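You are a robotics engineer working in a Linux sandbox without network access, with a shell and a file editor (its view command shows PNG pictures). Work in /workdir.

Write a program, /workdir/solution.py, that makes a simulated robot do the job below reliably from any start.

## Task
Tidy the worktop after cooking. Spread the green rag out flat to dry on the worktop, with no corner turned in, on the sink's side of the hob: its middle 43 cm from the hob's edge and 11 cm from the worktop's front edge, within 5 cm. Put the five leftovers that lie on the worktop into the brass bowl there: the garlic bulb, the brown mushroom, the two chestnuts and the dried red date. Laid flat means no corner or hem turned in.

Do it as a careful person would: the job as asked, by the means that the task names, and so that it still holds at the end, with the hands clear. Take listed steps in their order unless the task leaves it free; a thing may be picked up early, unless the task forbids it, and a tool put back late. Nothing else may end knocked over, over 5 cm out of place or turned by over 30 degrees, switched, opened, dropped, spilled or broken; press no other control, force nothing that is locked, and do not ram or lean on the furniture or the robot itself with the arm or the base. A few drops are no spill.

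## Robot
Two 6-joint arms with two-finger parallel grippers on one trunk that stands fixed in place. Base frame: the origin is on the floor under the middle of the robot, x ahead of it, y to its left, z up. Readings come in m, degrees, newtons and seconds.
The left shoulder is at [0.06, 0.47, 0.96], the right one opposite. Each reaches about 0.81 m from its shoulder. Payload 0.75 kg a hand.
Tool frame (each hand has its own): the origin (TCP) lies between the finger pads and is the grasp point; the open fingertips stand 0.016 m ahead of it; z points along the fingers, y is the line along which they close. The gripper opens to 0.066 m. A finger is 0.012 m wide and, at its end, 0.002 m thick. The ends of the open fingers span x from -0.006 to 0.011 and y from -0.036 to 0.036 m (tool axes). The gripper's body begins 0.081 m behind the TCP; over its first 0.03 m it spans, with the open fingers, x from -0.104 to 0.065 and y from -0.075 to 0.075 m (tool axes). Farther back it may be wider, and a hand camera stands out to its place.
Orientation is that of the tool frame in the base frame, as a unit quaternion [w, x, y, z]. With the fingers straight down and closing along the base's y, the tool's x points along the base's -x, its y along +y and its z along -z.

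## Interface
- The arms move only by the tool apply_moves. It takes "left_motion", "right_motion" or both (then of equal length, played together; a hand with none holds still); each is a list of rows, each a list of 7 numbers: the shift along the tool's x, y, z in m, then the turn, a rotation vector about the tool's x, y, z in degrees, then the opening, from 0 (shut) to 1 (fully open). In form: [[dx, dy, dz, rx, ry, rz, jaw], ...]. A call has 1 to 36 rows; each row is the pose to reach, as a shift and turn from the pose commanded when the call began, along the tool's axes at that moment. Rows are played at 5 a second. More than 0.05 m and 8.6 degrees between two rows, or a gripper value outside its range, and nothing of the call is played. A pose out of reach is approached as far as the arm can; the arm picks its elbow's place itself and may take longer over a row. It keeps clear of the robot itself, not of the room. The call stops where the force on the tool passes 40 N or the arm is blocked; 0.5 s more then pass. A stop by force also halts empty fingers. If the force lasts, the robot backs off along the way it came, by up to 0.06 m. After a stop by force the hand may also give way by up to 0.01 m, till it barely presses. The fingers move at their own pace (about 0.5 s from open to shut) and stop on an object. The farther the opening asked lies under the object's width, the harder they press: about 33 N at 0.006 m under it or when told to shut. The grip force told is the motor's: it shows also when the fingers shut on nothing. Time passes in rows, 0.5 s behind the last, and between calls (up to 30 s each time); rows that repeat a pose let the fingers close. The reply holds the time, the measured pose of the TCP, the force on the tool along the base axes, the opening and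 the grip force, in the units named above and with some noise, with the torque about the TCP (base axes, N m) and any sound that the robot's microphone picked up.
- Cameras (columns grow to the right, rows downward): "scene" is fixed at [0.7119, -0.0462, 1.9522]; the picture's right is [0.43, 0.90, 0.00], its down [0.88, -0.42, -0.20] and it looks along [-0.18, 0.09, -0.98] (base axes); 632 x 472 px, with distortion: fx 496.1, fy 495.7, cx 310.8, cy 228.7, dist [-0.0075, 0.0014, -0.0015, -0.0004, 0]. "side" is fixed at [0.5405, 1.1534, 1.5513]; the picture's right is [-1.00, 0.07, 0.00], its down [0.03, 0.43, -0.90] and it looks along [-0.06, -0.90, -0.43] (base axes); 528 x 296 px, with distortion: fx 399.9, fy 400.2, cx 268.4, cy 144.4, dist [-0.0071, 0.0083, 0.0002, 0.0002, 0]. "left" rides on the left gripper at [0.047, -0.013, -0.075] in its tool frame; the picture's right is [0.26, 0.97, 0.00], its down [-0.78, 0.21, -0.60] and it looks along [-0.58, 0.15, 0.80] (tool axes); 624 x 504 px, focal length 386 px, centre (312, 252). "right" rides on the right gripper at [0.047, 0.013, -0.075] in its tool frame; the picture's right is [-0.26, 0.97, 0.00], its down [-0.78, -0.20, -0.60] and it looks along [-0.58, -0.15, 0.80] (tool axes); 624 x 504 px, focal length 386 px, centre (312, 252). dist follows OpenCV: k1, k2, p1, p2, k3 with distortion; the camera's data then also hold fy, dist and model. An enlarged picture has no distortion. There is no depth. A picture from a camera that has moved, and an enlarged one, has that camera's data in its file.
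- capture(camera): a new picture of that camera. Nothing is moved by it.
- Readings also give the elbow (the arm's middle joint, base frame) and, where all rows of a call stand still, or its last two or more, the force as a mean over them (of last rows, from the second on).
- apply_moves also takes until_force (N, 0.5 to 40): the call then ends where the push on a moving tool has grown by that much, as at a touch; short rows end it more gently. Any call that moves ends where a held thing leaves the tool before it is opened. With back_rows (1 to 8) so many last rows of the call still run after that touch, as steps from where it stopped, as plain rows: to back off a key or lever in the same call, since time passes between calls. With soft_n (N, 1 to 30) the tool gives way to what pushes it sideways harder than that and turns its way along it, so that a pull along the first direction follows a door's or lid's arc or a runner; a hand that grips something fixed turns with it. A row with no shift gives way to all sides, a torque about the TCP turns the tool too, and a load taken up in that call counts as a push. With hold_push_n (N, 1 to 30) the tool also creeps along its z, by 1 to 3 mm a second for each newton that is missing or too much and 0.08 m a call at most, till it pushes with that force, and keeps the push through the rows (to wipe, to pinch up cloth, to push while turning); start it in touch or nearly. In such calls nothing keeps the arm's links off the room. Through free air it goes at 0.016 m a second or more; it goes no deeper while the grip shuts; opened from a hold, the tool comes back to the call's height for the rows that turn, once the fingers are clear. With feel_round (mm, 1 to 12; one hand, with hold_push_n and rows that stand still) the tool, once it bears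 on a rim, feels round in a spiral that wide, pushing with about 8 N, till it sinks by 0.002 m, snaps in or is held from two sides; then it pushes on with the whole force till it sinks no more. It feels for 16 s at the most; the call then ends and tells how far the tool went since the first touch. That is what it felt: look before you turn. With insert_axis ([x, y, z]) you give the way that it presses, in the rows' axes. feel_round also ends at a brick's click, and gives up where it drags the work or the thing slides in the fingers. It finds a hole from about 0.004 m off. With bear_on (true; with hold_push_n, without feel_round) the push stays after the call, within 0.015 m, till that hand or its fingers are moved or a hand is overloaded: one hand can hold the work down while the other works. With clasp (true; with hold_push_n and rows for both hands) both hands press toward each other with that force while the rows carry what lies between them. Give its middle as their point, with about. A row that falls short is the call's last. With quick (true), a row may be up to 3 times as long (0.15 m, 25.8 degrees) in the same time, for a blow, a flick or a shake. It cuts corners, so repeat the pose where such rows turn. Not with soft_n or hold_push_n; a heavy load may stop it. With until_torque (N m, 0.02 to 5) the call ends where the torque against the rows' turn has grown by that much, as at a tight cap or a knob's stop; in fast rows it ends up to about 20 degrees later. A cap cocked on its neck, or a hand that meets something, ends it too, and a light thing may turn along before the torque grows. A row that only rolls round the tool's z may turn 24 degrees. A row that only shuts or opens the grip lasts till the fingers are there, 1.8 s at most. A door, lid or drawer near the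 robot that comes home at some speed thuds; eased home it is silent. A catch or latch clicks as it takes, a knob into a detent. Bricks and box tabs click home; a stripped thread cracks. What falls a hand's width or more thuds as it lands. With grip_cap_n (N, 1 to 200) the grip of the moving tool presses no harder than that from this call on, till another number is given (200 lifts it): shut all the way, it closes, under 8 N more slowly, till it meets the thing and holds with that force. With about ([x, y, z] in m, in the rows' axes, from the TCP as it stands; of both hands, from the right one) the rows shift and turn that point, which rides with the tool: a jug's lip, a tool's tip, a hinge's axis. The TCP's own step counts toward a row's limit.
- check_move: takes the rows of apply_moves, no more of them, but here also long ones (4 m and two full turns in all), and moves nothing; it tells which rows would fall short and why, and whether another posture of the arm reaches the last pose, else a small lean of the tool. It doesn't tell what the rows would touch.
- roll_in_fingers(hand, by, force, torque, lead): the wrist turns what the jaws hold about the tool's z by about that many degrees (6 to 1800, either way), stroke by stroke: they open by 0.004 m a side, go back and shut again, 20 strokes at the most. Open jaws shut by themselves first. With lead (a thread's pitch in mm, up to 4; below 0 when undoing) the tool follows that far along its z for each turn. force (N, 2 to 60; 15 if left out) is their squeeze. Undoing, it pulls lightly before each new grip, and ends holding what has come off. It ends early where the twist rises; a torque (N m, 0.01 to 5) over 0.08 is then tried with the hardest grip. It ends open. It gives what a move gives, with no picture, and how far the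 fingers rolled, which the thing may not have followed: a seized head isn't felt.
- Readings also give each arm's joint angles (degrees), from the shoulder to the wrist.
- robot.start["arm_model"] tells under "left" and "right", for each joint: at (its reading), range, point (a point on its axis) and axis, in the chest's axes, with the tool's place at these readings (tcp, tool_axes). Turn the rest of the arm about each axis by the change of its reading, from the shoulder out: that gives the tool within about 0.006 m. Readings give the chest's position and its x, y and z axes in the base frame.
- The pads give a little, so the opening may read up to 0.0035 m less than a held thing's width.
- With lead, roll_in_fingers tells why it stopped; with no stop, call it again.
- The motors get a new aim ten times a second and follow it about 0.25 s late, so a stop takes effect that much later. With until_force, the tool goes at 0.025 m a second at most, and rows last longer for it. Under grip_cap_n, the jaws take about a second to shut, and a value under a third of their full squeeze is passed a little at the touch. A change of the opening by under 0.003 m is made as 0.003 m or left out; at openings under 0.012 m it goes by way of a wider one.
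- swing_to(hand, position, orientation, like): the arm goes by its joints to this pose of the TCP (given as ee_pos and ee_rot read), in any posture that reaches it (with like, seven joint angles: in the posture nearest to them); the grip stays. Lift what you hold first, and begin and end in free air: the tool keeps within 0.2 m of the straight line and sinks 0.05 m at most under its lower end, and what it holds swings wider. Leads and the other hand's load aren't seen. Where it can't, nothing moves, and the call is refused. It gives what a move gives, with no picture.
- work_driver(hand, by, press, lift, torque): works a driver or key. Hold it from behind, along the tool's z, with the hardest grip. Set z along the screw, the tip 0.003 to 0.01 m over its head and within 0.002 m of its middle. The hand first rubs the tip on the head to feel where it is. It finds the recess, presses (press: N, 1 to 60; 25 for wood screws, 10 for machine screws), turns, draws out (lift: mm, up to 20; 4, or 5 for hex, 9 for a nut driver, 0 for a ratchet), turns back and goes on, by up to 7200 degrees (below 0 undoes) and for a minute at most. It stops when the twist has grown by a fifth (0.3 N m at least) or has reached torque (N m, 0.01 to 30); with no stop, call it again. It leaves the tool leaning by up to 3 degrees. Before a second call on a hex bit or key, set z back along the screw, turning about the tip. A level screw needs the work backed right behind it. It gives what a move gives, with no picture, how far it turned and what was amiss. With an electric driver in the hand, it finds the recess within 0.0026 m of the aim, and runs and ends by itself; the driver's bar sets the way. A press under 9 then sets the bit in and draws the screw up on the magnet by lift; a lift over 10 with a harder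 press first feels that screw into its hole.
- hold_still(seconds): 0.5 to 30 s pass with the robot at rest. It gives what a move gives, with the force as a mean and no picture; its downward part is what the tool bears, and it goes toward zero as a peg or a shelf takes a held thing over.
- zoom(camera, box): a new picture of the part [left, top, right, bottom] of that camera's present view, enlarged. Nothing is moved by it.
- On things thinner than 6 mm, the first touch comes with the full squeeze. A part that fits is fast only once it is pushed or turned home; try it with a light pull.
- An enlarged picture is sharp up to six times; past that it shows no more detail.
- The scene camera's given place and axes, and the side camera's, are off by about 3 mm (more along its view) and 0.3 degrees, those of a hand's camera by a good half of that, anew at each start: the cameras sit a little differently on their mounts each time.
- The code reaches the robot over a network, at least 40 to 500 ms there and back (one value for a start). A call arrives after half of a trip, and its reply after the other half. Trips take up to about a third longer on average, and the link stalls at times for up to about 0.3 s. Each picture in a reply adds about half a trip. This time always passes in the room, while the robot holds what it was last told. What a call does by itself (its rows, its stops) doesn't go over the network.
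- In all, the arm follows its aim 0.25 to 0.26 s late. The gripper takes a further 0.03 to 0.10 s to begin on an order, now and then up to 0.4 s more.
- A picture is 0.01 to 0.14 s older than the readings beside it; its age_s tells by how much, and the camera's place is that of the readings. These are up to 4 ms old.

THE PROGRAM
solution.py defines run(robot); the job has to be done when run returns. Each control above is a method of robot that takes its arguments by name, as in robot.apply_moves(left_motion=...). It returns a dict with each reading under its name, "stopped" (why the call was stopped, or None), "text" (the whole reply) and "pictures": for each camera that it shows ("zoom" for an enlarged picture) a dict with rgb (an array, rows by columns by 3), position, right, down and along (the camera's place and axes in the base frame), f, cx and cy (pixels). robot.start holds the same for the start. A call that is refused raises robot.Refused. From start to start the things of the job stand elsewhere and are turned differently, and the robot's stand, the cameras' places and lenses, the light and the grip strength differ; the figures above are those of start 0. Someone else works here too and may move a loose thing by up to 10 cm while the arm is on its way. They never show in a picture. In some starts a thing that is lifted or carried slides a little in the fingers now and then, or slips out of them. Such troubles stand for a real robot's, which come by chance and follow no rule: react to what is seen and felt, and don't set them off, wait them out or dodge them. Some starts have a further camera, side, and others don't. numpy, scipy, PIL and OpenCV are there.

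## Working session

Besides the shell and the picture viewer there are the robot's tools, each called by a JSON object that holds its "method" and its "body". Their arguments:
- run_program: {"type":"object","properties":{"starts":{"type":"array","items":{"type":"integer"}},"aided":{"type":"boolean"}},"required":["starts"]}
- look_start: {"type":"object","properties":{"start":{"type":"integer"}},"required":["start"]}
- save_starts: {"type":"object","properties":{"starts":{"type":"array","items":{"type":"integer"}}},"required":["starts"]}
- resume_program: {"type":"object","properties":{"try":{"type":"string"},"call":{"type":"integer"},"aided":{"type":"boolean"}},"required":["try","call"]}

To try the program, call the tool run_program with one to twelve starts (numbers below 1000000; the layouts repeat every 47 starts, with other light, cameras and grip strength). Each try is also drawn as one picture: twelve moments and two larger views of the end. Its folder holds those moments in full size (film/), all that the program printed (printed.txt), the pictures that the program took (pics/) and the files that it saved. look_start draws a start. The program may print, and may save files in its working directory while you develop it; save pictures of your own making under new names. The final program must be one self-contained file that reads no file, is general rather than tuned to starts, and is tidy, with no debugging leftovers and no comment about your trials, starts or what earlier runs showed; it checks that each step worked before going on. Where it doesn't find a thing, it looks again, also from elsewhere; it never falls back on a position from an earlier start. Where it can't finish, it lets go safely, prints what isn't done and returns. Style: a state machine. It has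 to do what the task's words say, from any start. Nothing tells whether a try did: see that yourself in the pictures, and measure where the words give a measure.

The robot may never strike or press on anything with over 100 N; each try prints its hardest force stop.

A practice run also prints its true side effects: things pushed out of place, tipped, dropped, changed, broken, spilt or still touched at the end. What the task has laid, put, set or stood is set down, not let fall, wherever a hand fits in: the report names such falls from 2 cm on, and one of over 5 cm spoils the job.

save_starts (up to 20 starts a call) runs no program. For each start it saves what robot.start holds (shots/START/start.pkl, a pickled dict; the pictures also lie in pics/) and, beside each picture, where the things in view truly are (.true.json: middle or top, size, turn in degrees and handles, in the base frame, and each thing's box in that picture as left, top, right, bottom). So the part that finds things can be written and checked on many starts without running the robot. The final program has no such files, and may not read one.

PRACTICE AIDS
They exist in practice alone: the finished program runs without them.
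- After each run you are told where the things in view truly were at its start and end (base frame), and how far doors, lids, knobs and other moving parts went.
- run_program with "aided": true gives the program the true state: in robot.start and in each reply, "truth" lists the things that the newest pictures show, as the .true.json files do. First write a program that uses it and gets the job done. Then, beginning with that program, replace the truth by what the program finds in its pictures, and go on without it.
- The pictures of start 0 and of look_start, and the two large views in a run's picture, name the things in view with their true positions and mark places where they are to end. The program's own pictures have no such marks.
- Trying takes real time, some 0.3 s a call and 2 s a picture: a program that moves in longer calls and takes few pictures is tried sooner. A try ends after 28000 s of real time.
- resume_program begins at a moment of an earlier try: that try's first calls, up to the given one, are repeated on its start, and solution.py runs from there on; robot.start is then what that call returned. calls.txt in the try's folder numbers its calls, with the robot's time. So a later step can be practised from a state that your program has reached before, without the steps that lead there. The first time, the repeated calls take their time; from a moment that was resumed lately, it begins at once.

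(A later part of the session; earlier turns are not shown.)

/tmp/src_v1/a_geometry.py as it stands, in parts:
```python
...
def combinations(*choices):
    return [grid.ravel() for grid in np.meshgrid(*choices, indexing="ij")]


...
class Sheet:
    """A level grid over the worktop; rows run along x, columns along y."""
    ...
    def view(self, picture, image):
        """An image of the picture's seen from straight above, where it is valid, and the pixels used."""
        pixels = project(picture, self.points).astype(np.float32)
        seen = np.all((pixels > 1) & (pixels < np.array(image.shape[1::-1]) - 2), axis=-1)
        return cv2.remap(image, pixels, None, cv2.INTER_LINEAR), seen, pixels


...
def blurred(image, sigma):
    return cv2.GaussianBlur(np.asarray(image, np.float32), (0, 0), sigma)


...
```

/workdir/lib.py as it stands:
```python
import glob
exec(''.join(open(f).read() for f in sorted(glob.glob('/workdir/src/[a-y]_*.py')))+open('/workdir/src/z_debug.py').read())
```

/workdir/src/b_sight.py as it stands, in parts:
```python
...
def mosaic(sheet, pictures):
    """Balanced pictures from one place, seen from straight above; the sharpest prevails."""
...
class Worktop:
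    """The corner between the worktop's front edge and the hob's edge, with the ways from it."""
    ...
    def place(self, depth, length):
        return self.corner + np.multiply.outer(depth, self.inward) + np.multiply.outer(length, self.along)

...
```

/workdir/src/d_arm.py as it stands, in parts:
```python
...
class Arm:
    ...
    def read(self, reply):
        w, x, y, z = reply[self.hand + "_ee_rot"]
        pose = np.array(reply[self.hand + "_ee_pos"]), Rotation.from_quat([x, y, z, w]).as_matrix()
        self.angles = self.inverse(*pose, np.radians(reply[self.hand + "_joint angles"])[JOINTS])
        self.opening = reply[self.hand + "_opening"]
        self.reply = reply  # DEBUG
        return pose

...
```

```bash
cd /workdir && grep -v '^   locate\|^  \[\|^STATE' runs/009_start7/debug.txt | awk '/^PLAN/{p=($2=="garlic")} p' | sed 's/ways.*J3/J3/; s/^TRUTH.*bulb/TRUTH bulb/' | cut -c1-200 | head -22; echo; grep '^SURVEY\|^spotted\|^PLAN\|^still\|FAILED\|STATE search' runs/009_start31/debug.txt | sed 's/rag (array.*bowl/bowl/; s/ yaw.*//' | cut -c1-200 | head -50
```

```text
PLAN garlic right bowl at [ 0.581 -0.302  0.899] yaw 24 tilt 4 width 0.049 open 0.066 cost 0.4 3.4 release [ 0.524 -0.102  0.93 ] tilt 16.0
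move right 14 t 198.2 miss mm [-0.   1.   3.2] J3 54.0 minJ5 81.0 F [-26.3, -7.6, -6.5] jaw 0.066 0.0
look right [ 0.5782 -0.3015  0.972 ] surprise mm [-0.9  0.1  0.5] deg [0.  0.2 0.1]
still there garlic 60 hidden 0 absent 10
move right 8 t 201.4 miss mm [0.1 0.  2.7] J3 63.0 minJ5 76.0 F [3.4, 1.9, 5.7] jaw 0.066 0.0
move right 5 t 203.3 miss mm [ 0.5 -0.3 12.2] J3 63.0 minJ5 74.0 F [4.7, 3.3, 20.5] jaw 0.0656 0.0
move right 4 t 204.9 miss mm [ 0.5 -0.2 12.2] J3 63.0 minJ5 74.0 F [8.1, 3.4, 21.5] jaw 0.0658 0.0
settle miss [ 0.5 -0.2 12.1]
move right 8 t 207.3 miss mm [-0.1  1.   1.5] J3 55.0 minJ5 76.0 F [-0.7, 0.6, -8.1] jaw 0.066 0.0
move right 14 t 211.0 miss mm [-0.5 -1.2 -2.5] J3 102.0 minJ5 81.0 F [9.1, 9.1, 3.1] jaw 0.066 0.0
TRUTH bulb', 0.578, -0.307, 0.898, 10), ('mushroom', 0.496, -0.126, 0.92, 2), ('chestnut', 0.507, -0.125, 0.894, 0), ('chestnut', 0.536, -0.115, 0.896, 53)]
SURVEY 7 rag (array([0.105, 0.441]), array([0.1  , 0.149], dtype=float32)) bowl [ 0.519 -0.11 ] [('garlic', 0.583, -0.301)] in: ['date', 'mushroom']
  options garlic [None, ('r', True, 2.3, 5.4)]
PLAN garlic right bowl at [ 0.586 -0.304  0.899] yaw -48 tilt 8 width 0.048 open 0.066 cost 2.3 5.4 release [ 0.526 -0.096  0.93 ] tilt 16.0
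move right 21 t 218.9 miss mm [ 0.  -0.1  3.1] J3 51.0 minJ5 81.0 F [-25.5, -9.9, -6.9] jaw 0.066 0.0
look right FAILED
still there garlic 60 hidden 0 absent 10
move right 8 t 222.1 miss mm [-0.3  1.8  1.7] J3 60.0 minJ5 78.0 F [3.2, 1.6, 6.6] jaw 0.066 0.0
move right 4 t 223.8 miss mm [ 0.2  0.8 -0.2] J3 61.0 minJ5 76.0 F [4.6, 2.2, 5.6] jaw 0.066 0.1
settle miss [ 0.2  0.8 -0.2]
grip right 0.0 t 226.6 jaw 0.0463 10.1
move right 30 t 233.5 miss mm [0.3 0.4 3.4] J3 47.0 minJ5 73.0 F [-23.5, -17.1, -7.9] jaw 0.0463 9.9

SURVEY 0 bowl [ 0.514 -0.113] [('date', 0.484, -0.275), ('mushroom', 0.598, 0.002), ('chestnut', 0.485, 0.131), ('chestnut', 0.484, 0.075)] in: []
STATE search
spotted garlic [ 0.571 -0.23 ] [0.045 0.052]
SURVEY 1 bowl [ 0.514 -0.113] [('date', 0.484, -0.275), ('mushroom', 0.598, 0.002), ('chestnut', 0.485, 0.131), ('chestnut', 0.484, 0.075), ('garlic', 0.575, -0.228)] in: []
PLAN mushroom left worktop at [0.593 0.007 0.915]
still there mushroom 26 hidden 0 absent 0
SURVEY 2 bowl [ 0.514 -0.113] [('date', 0.484, -0.275), ('mushroom', 0.503, -0.019), ('chestnut', 0.485, 0.131), ('chestnut', 0.484, 0.075), ('garlic', 0.575, -0.228)] in: []
PLAN slide left [0.563 0.27  0.902] [0.578 0.056 0.902] tilt 32.0
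still there rag 26 hidden 0 absent 0
SURVEY 3 bowl [ 0.514 -0.113] [('date', 0.484, -0.275), ('mushroom', 0.503, -0.019), ('chestnut', 0.483, 0.131), ('chestnut', 0.485, 0.076), ('garlic', 0.575, -0.228)] in: []
PLAN date right bowl at [ 0.486 -0.275  0.898]
still there date 60 hidden 0 absent 0
still there bowl 43 hidden 12 absent 9
SURVEY 4 bowl [ 0.514 -0.113] [('date', 0.489, 0.079), ('mushroom', 0.503, -0.019), ('chestnut', 0.483, 0.131), ('garlic', 0.575, -0.228)] in: ['date']
STATE search
SURVEY 5 bowl [ 0.514 -0.113] [('date', 0.489, 0.079), ('mushroom', 0.503, -0.019), ('chestnut', 0.483, 0.131), ('garlic', 0.575, -0.228)] in: ['date']
PLAN date right bowl at [0.486 0.074 0.899]
still there date 60 hidden 0 absent 0
still there bowl 35 hidden 16 absent 0
SURVEY 6 bowl [ 0.514 -0.113] [('mushroom', 0.503, -0.019), ('chestnut', 0.483, 0.131), ('garlic', 0.575, -0.228)] in: ['date']
PLAN chestnut right bowl at [0.479 0.127 0.898]
still there chestnut 33 hidden 9 absent 0
still there bowl 37 hidden 17 absent 0
SURVEY 7 bowl [ 0.514 -0.113] [('mushroom', 0.503, -0.019), ('garlic', 0.575, -0.228)] in: ['date', 'chestnut']
PLAN mushroom right bowl at [ 0.498 -0.018  0.915]
still there mushroom 34 hidden 0 absent 0
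still there bowl 34 hidden 23 absent 0
SURVEY 8 bowl [ 0.514 -0.114] [('garlic', 0.575, -0.228)] in: ['mushroom']
PLAN garlic right bowl at [ 0.576 -0.23   0.9  ]
still there garlic 60 hidden 1 absent 19
SURVEY 9 bowl [ 0.514 -0.113] [('garlic', 0.575, -0.228)] in: ['mushroom']
PLAN garlic right bowl at [ 0.574 -0.228  0.899]
still there garlic 60 hidden 0 absent 7
still there bowl 52 hidden 33 absent 0
SURVEY 10 bowl [ 0.514 -0.114] [('garlic', 0.571, -0.23)] in: ['mushroom', 'garlic']
PLAN garlic right bowl at [ 0.574 -0.228  0.899]
still there garlic 60 hidden 0 absent 60
SURVEY 11 bowl [ 0.514 -0.114] [] in: ['mushroom', 'garlic']
STATE search
SURVEY 12 bowl [ 0.514 -0.114] [] in: ['mushroom', 'garlic']
```

```bash
cd /workdir && python3 - <<'E'
import cv2,numpy as np,glob,re
def calls(run):
    return sorted(glob.glob(f'runs/{run}/pics/*_right.png'))
a=[cv2.imread(f'runs/009_start31/survey{i:02d}.jpg') for i in (0,4)]+[cv2.imread('runs/009_start7/survey06.jpg')]
a=[x[:,200:] for x in a]
top=np.vstack([cv2.resize(x,(700,int(x.shape[0]*700/x.shape[1]))) for x in a])
r7=calls('009_start7'); r31=calls('009_start31')
print(r7[-4:], r31[-12:])
b=[cv2.imread(r7[-3]),cv2.imread([f for f in r31][-6])]
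b=np.vstack([cv2.resize(x,(560,452)) for x in b])
h=max(top.shape[0],b.shape[0]); im=np.zeros((h,1260,3),np.uint8); im[:top.shape[0],:700]=top; im[:b.shape[0],700:]=b
cv2.imwrite('v/a.png',im)
E
```

```text
['runs/009_start7/pics/115_right.png', 'runs/009_start7/pics/127_right.png', 'runs/009_start7/pics/139_right.png', 'runs/009_start7/pics/145_right.png'] ['runs/009_start31/pics/093_right.png', 'runs/009_start31/pics/100_right.png', 'runs/009_start31/pics/113_right.png', 'runs/009_start31/pics/121_right.png', 'runs/009_start31/pics/134_right.png', 'runs/009_start31/pics/140_right.png', 'runs/009_start31/pics/152_right.png', 'runs/009_start31/pics/161_right.png', 'runs/009_start31/pics/167_right.png', 'runs/009_start31/pics/179_right.png', 'runs/009_start31/pics/187_right.png', 'runs/009_start31/pics/189_right.png']
```

View /workdir/v/a.png

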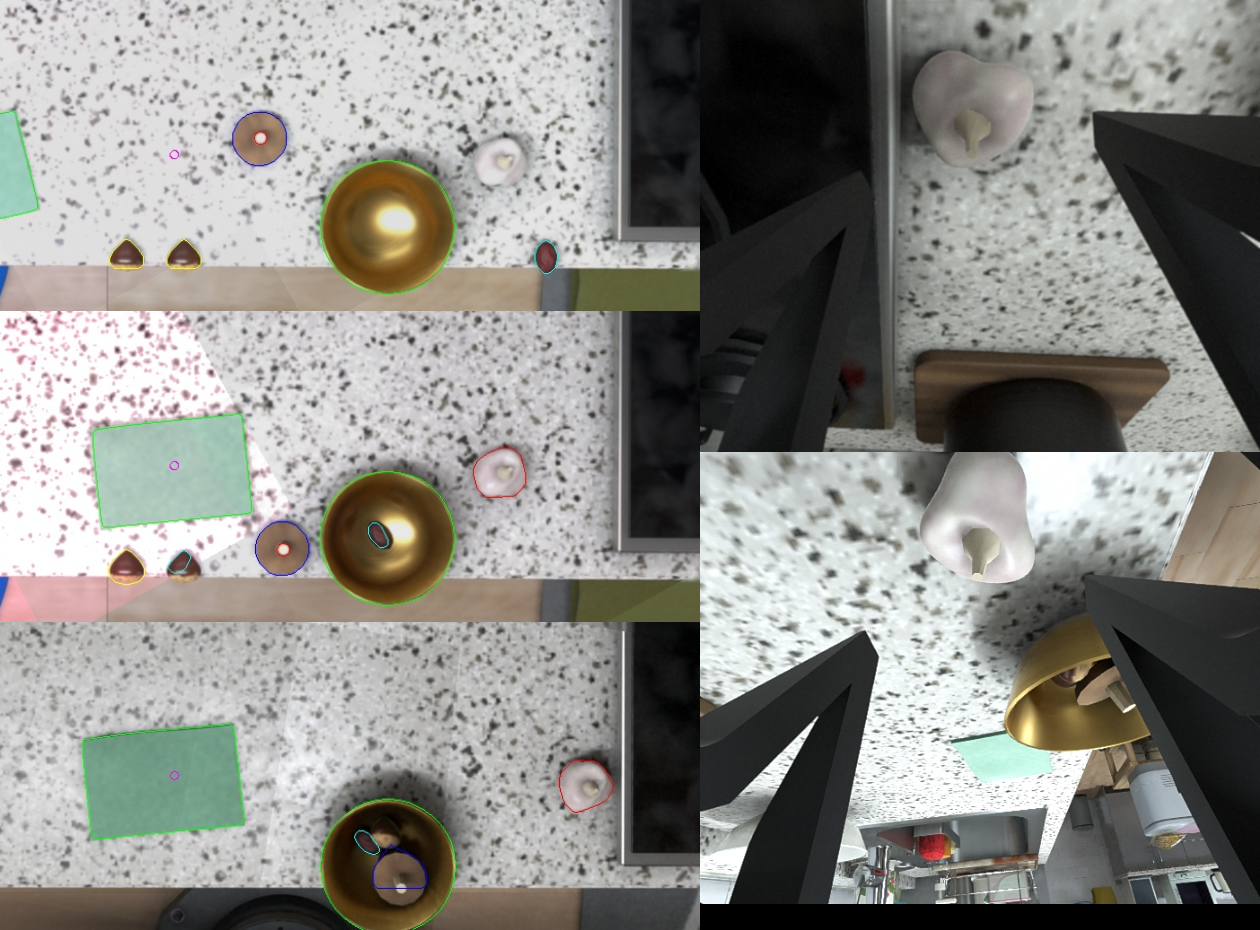

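```bash
cd /workdir && cat > t_wb.py <<'E'
from lib import *
import json,re
from PIL import Image
def load(f):
    d=json.load(open(f[:-4]+'.json')); d={k:(np.array(v) if isinstance(v,list) else v) for k,v in d.items()}; d['rgb']=np.array(Image.open(f).convert('RGB')); return d
if __name__=='__main__':
  for run in sorted(glob.glob('runs/009_*')):
    sc=sorted(glob.glob(run+'/pics/*_scene.png'))[2]; n=int(os.path.basename(sc)[:3]); P=[load(sc)]+[load(f'{run}/pics/{n+k:03d}_zoom.png') for k in (1,2,3)]
    S=Sheet((0.52,-0.4),(0.8,0.4),0.002); v0,s0,_=S.view(P[0],blurred(P[0]['rgb'],2)); o=[]
    for p in P[1:]:
        v,s,_=S.view(p,blurred(p['rgb'],5)); k=s&s0; o.append((v[k].mean(0)/v0[k].mean(0)).round(2))
    W=Worktop(P[0]); rag=S.read(v0,W.place(.088,.64)); top=np.median(S.read(v0,W.place(*combinations(np.arange(.15,.25,.004),np.arange(.2,.45,.004)))),0)
    g=lambda c:round(float(c[1]/(c[0]+c[2])*2),3)
    print(run[9:],*o,'top',top.round(),g(top),'rag',rag.round(),g(rag))
E
python3 t_wb.py; python3 - <<'E'
import sys; sys.path.insert(0,'/workdir')
from t_wb import *
r=[]
for f in sorted(glob.glob('/workdir/shots/*/start.pkl')):
    d=pickle.load(open(f,'rb'))
    for cam in ('scene','left','right'):
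        p=d['pictures'][cam]; S=Sheet((0.56,-0.25),(0.75,0.1),0.002); v,s,_=S.view(p,blurred(p['rgb'],1))
        if s.sum()>500:
            c=np.median(v[s],0); r.append([c[1]/(c[0]+c[2])*2,c[0]/c[2],c[1]])
print(np.percentile(r,[0,2,50,98,100],axis=0).round(3),len(r))
E
```

```text
start1000 [0.89 0.89 0.88] [0.87 0.88 0.86] [0.85 0.87 0.83] top [230. 236. 208.] 1.077 rag [176. 246. 188.] 1.351
start11 [0.97 0.97 0.96] [0.92 0.92 0.92] [0.86 0.87 0.86] top [225. 228. 223.] 1.018 rag [172. 236. 203.] 1.259
start15 [0.85 0.84 0.84] [0.88 0.87 0.85] [0.88 0.87 0.85] top [241. 237. 227.] 1.012 rag [185. 243. 203.] 1.251
start19 [0.83 0.83 0.82] [0.83 0.83 0.83] [0.83 0.83 0.83] top [201. 198. 189.] 1.016 rag [152. 204. 171.] 1.265
start3 [1.01 1.01 1.01] [0.97 0.97 0.97] [0.92 0.92 0.92] top [171. 174. 166.] 1.029 rag [132. 183. 153.] 1.278
start31 [0.99 0.99 0.99] [0.96 0.97 0.97] [0.93 0.96 0.95] top [250. 251. 251.] 1.002 rag [205. 255. 254.] 1.11
start34 [0.84 0.84 0.84] [0.85 0.86 0.85] [0.85 0.86 0.85] top [208. 216. 209.] 1.033 rag [156. 219. 186.] 1.278
start42 [0.86 0.86 0.86] [0.87 0.88 0.87] [0.86 0.88 0.87] top [220. 229. 225.] 1.027 rag [162. 229. 198.] 1.273
start43 [0.99 0.99 0.99] [0.95 0.95 0.95] [0.9  0.91 0.9 ] top [193. 195. 183.] 1.035 rag [146. 200. 166.] 1.286
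start49 [0.98 0.98 0.98] [0.94 0.94 0.94] [0.91 0.91 0.9 ] top [199. 201. 191.] 1.032 rag [154. 211. 177.] 1.28
start7 [0.86 0.86 0.86] [0.86 0.87 0.87] [0.87 0.87 0.87] top [199. 207. 205.] 1.025 rag [137. 194. 166.] 1.275
start8 [0.9  0.91 0.9 ] [0.92 0.93 0.92] [0.92 0.93 0.92] top [249. 250. 248.] 1.004 rag [191. 255. 225.] 1.226
[[  0.999   0.859  24.962]
 [  1.01    0.938  40.335]
 [  1.03    1.033 197.361]
 [  1.095   1.497 238.951]
 [  1.16    2.124 251.232]] 180
```

```bash
cd /workdir && cat > t_rel.py <<'E'
import re,glob,sys,numpy as np,ast
from collections import defaultdict
out=defaultdict(list)
N={'date':'jujube','garlic':'bulb'}
for f in sorted(sum([glob.glob(f'runs/{p}*/debug.txt') for p in sys.argv[1:]],[])):
    plan=None;miss=[];prev=None;n=0
    for l in open(f):
        m=re.match(r'PLAN (\w+) \w+ bowl at \[(.*?)\].*release \[(.*?)\]',l)
        if m: plan=(m[1],np.array(m[2].split(),float),np.array(m[3].split(),float));miss=[]
        elif l.startswith('PLAN'): plan=None
        m=re.match(r'settle miss \[(.*?)\]',l)
        if m: miss.append(np.array(m[1].split(),float))
        if l.startswith('TRUTH'):
            T=ast.literal_eval(l[6:])
            if plan and len(miss)==2 and prev:
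                k=N.get(plan[0],plan[0]); was=min((t for t in prev if t[0]==k),key=lambda t:np.hypot(t[1]-plan[1][0],t[2]-plan[1][1]))
                c=[t for t in T if t[0]==k]
                if c:
                    now=min(c,key=lambda t:np.hypot(t[1]-plan[2][0],t[2]-plan[2][1]))
                    n+=plan[0]=='chestnut'
                    z=was[3]+plan[2][2]+miss[1][2]/1000-plan[1][2]-miss[0][2]/1000
                    out[plan[0]+(str(n) if plan[0]=='chestnut' else '')].append(f'{miss[1][2]:.0f}/{(z-now[3])*1000:.0f}/{(now[3]-.88)*1000:.0f}')
            plan=None;prev=T
print('miss/fall/final height')
for k,v in out.items(): print(k,' '.join(v))
E
python3 t_rel.py 009
```

```text
miss/fall/final height
date -1/5/12 -4/3/12 -0/6/12 0/4/12 -0/6/12 -2/4/12 0/21/13 -0/7/12 0/12/12 4/9/12 -3/2/12 2/8/12 -5/3/12
chestnut1 -0/14/16 0/14/16 -1/16/14 -0/16/15 -0/19/14 8/16/14 1/22/14 1/19/16 0/16/16 0/19/14 0/21/14 8/19/14
chestnut2 6/22/14 13/18/16 -0/10/27 5/22/14 10/19/14 0/12/27 -1/8/29 5/21/16 6/15/16 -0/19/16 13/17/14
mushroom -0/5/35 1/10/32 1/6/34 0/8/30 6/-1/38 1/13/33 -1/6/30 6/12/25 8/8/39 5/2/39 4/8/40 4/33/17
garlic 0/16/37 4/21/40 5/17/36 3/21/38 2/26/34 -1/23/36 -1/17/44 -1/8/53 2/33/29 -2/20/32 1/12/38 10/9/41
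```

```bash
cd /workdir && cat > t_bowl.py <<'E'
from t_wb import *
import ast
def surveys(run):
    for sc in sorted(glob.glob(run+'/pics/*_scene.png'))[2:]:
        n=int(os.path.basename(sc)[:3])
        if os.path.exists(f'{run}/pics/{n+3:03d}_zoom.png'): yield [load(sc)]+[load(f'{run}/pics/{n+k:03d}_zoom.png') for k in (1,2,3)]
if __name__=='__main__':
  rows=[]
  for s in (3,7,15,42,1000):
    run=f'runs/009_start{s}'; P=list(surveys(run)); W=Worktop(P[0][0]); c=W.place(.042,.228); S=Sheet(c-.075,c+.075,0.00075)
    rows.append(np.hstack([np.clip(mosaic(S,p)*220,0,255)[::-1,::-1,::-1] for p in (P[-6:] if s!=7 else P[-7:-1])]))
  cv2.imwrite('v/a.png',np.vstack(rows))
E
python3 t_bowl.py
```

```text
[ WARN:0@7.742] global loadsave.cpp:1063 imwrite_ Unsupported depth image for selected encoder is fallbacked to CV_8U.
```

View /workdir/v/a.png

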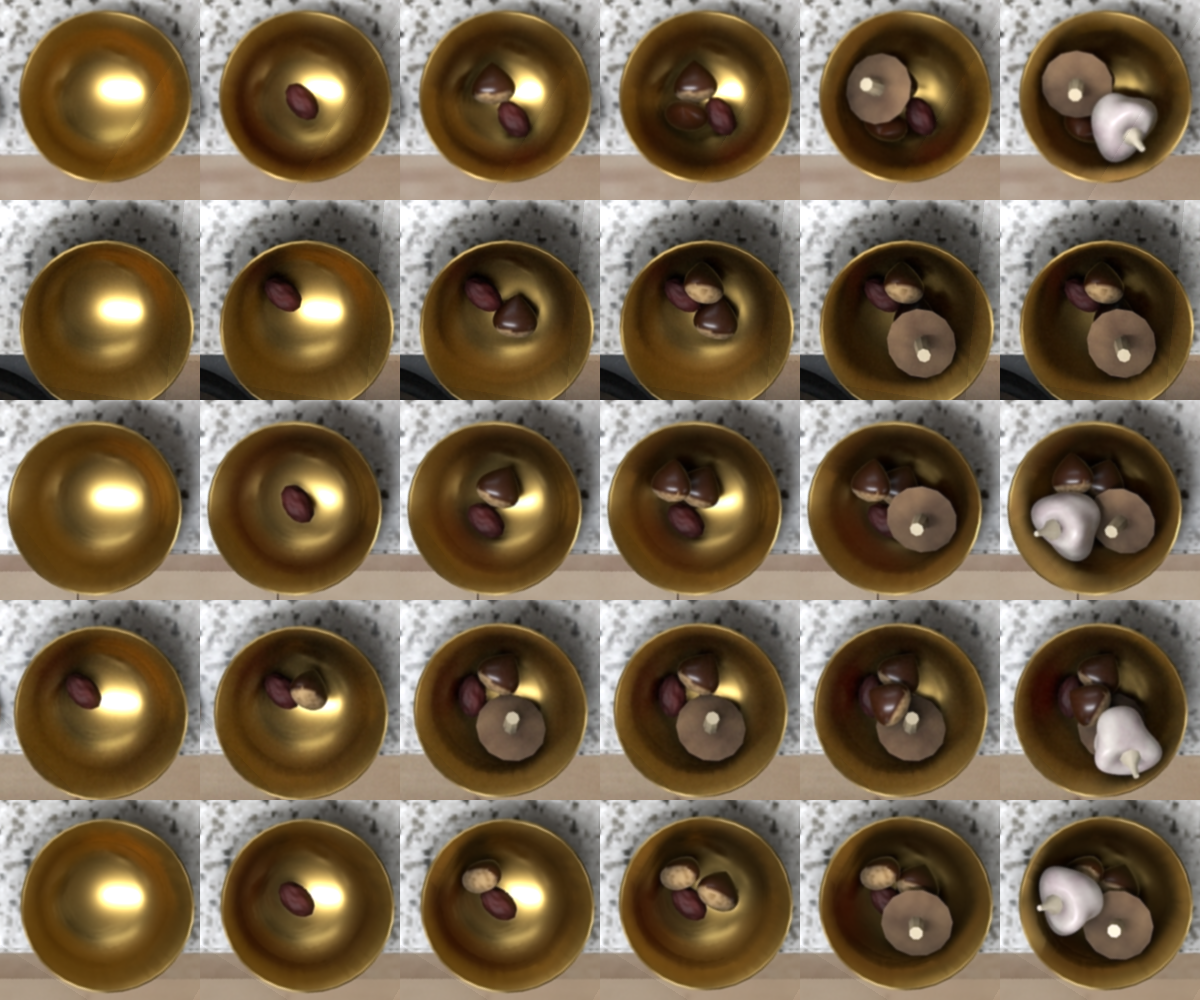

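```bash
cd /workdir && cat > t_bowl2.py <<'E'
from t_bowl import *
rows=[]
for s in (3,7,15,42,1000,31,8,34,19):
    run=f'runs/009_start{s}'; P=list(surveys(run)); W=Worktop(P[0][0]); c=W.place(.042,.228); S=Sheet(c-.07,c+.07,0.001)
    row=[]
    for p in (P[-6:-2] if s not in (7,31,8) else P[-7:-3] if s==7 else P[5:9] if s==31 else P[-14:-10]):
        im=mosaic(S,p); h,sa,v=cv2.split(cv2.cvtColor(im,cv2.COLOR_RGB2HSV)); h=(h+60)%360-60
        a=np.clip(im*220,0,255)[:,:,::-1].astype(np.uint8); b=a.copy(); b[h<34]=(0,255,0); b[h<29]=(0,255,255); b[h<24]=(0,0,255)
        row+=[a[::-1,::-1],b[::-1,::-1]]
    rows.append(np.hstack(row))
cv2.imwrite('v/a.png',np.vstack(rows))
E
python3 t_bowl2.py
```

```text
(no output)
```

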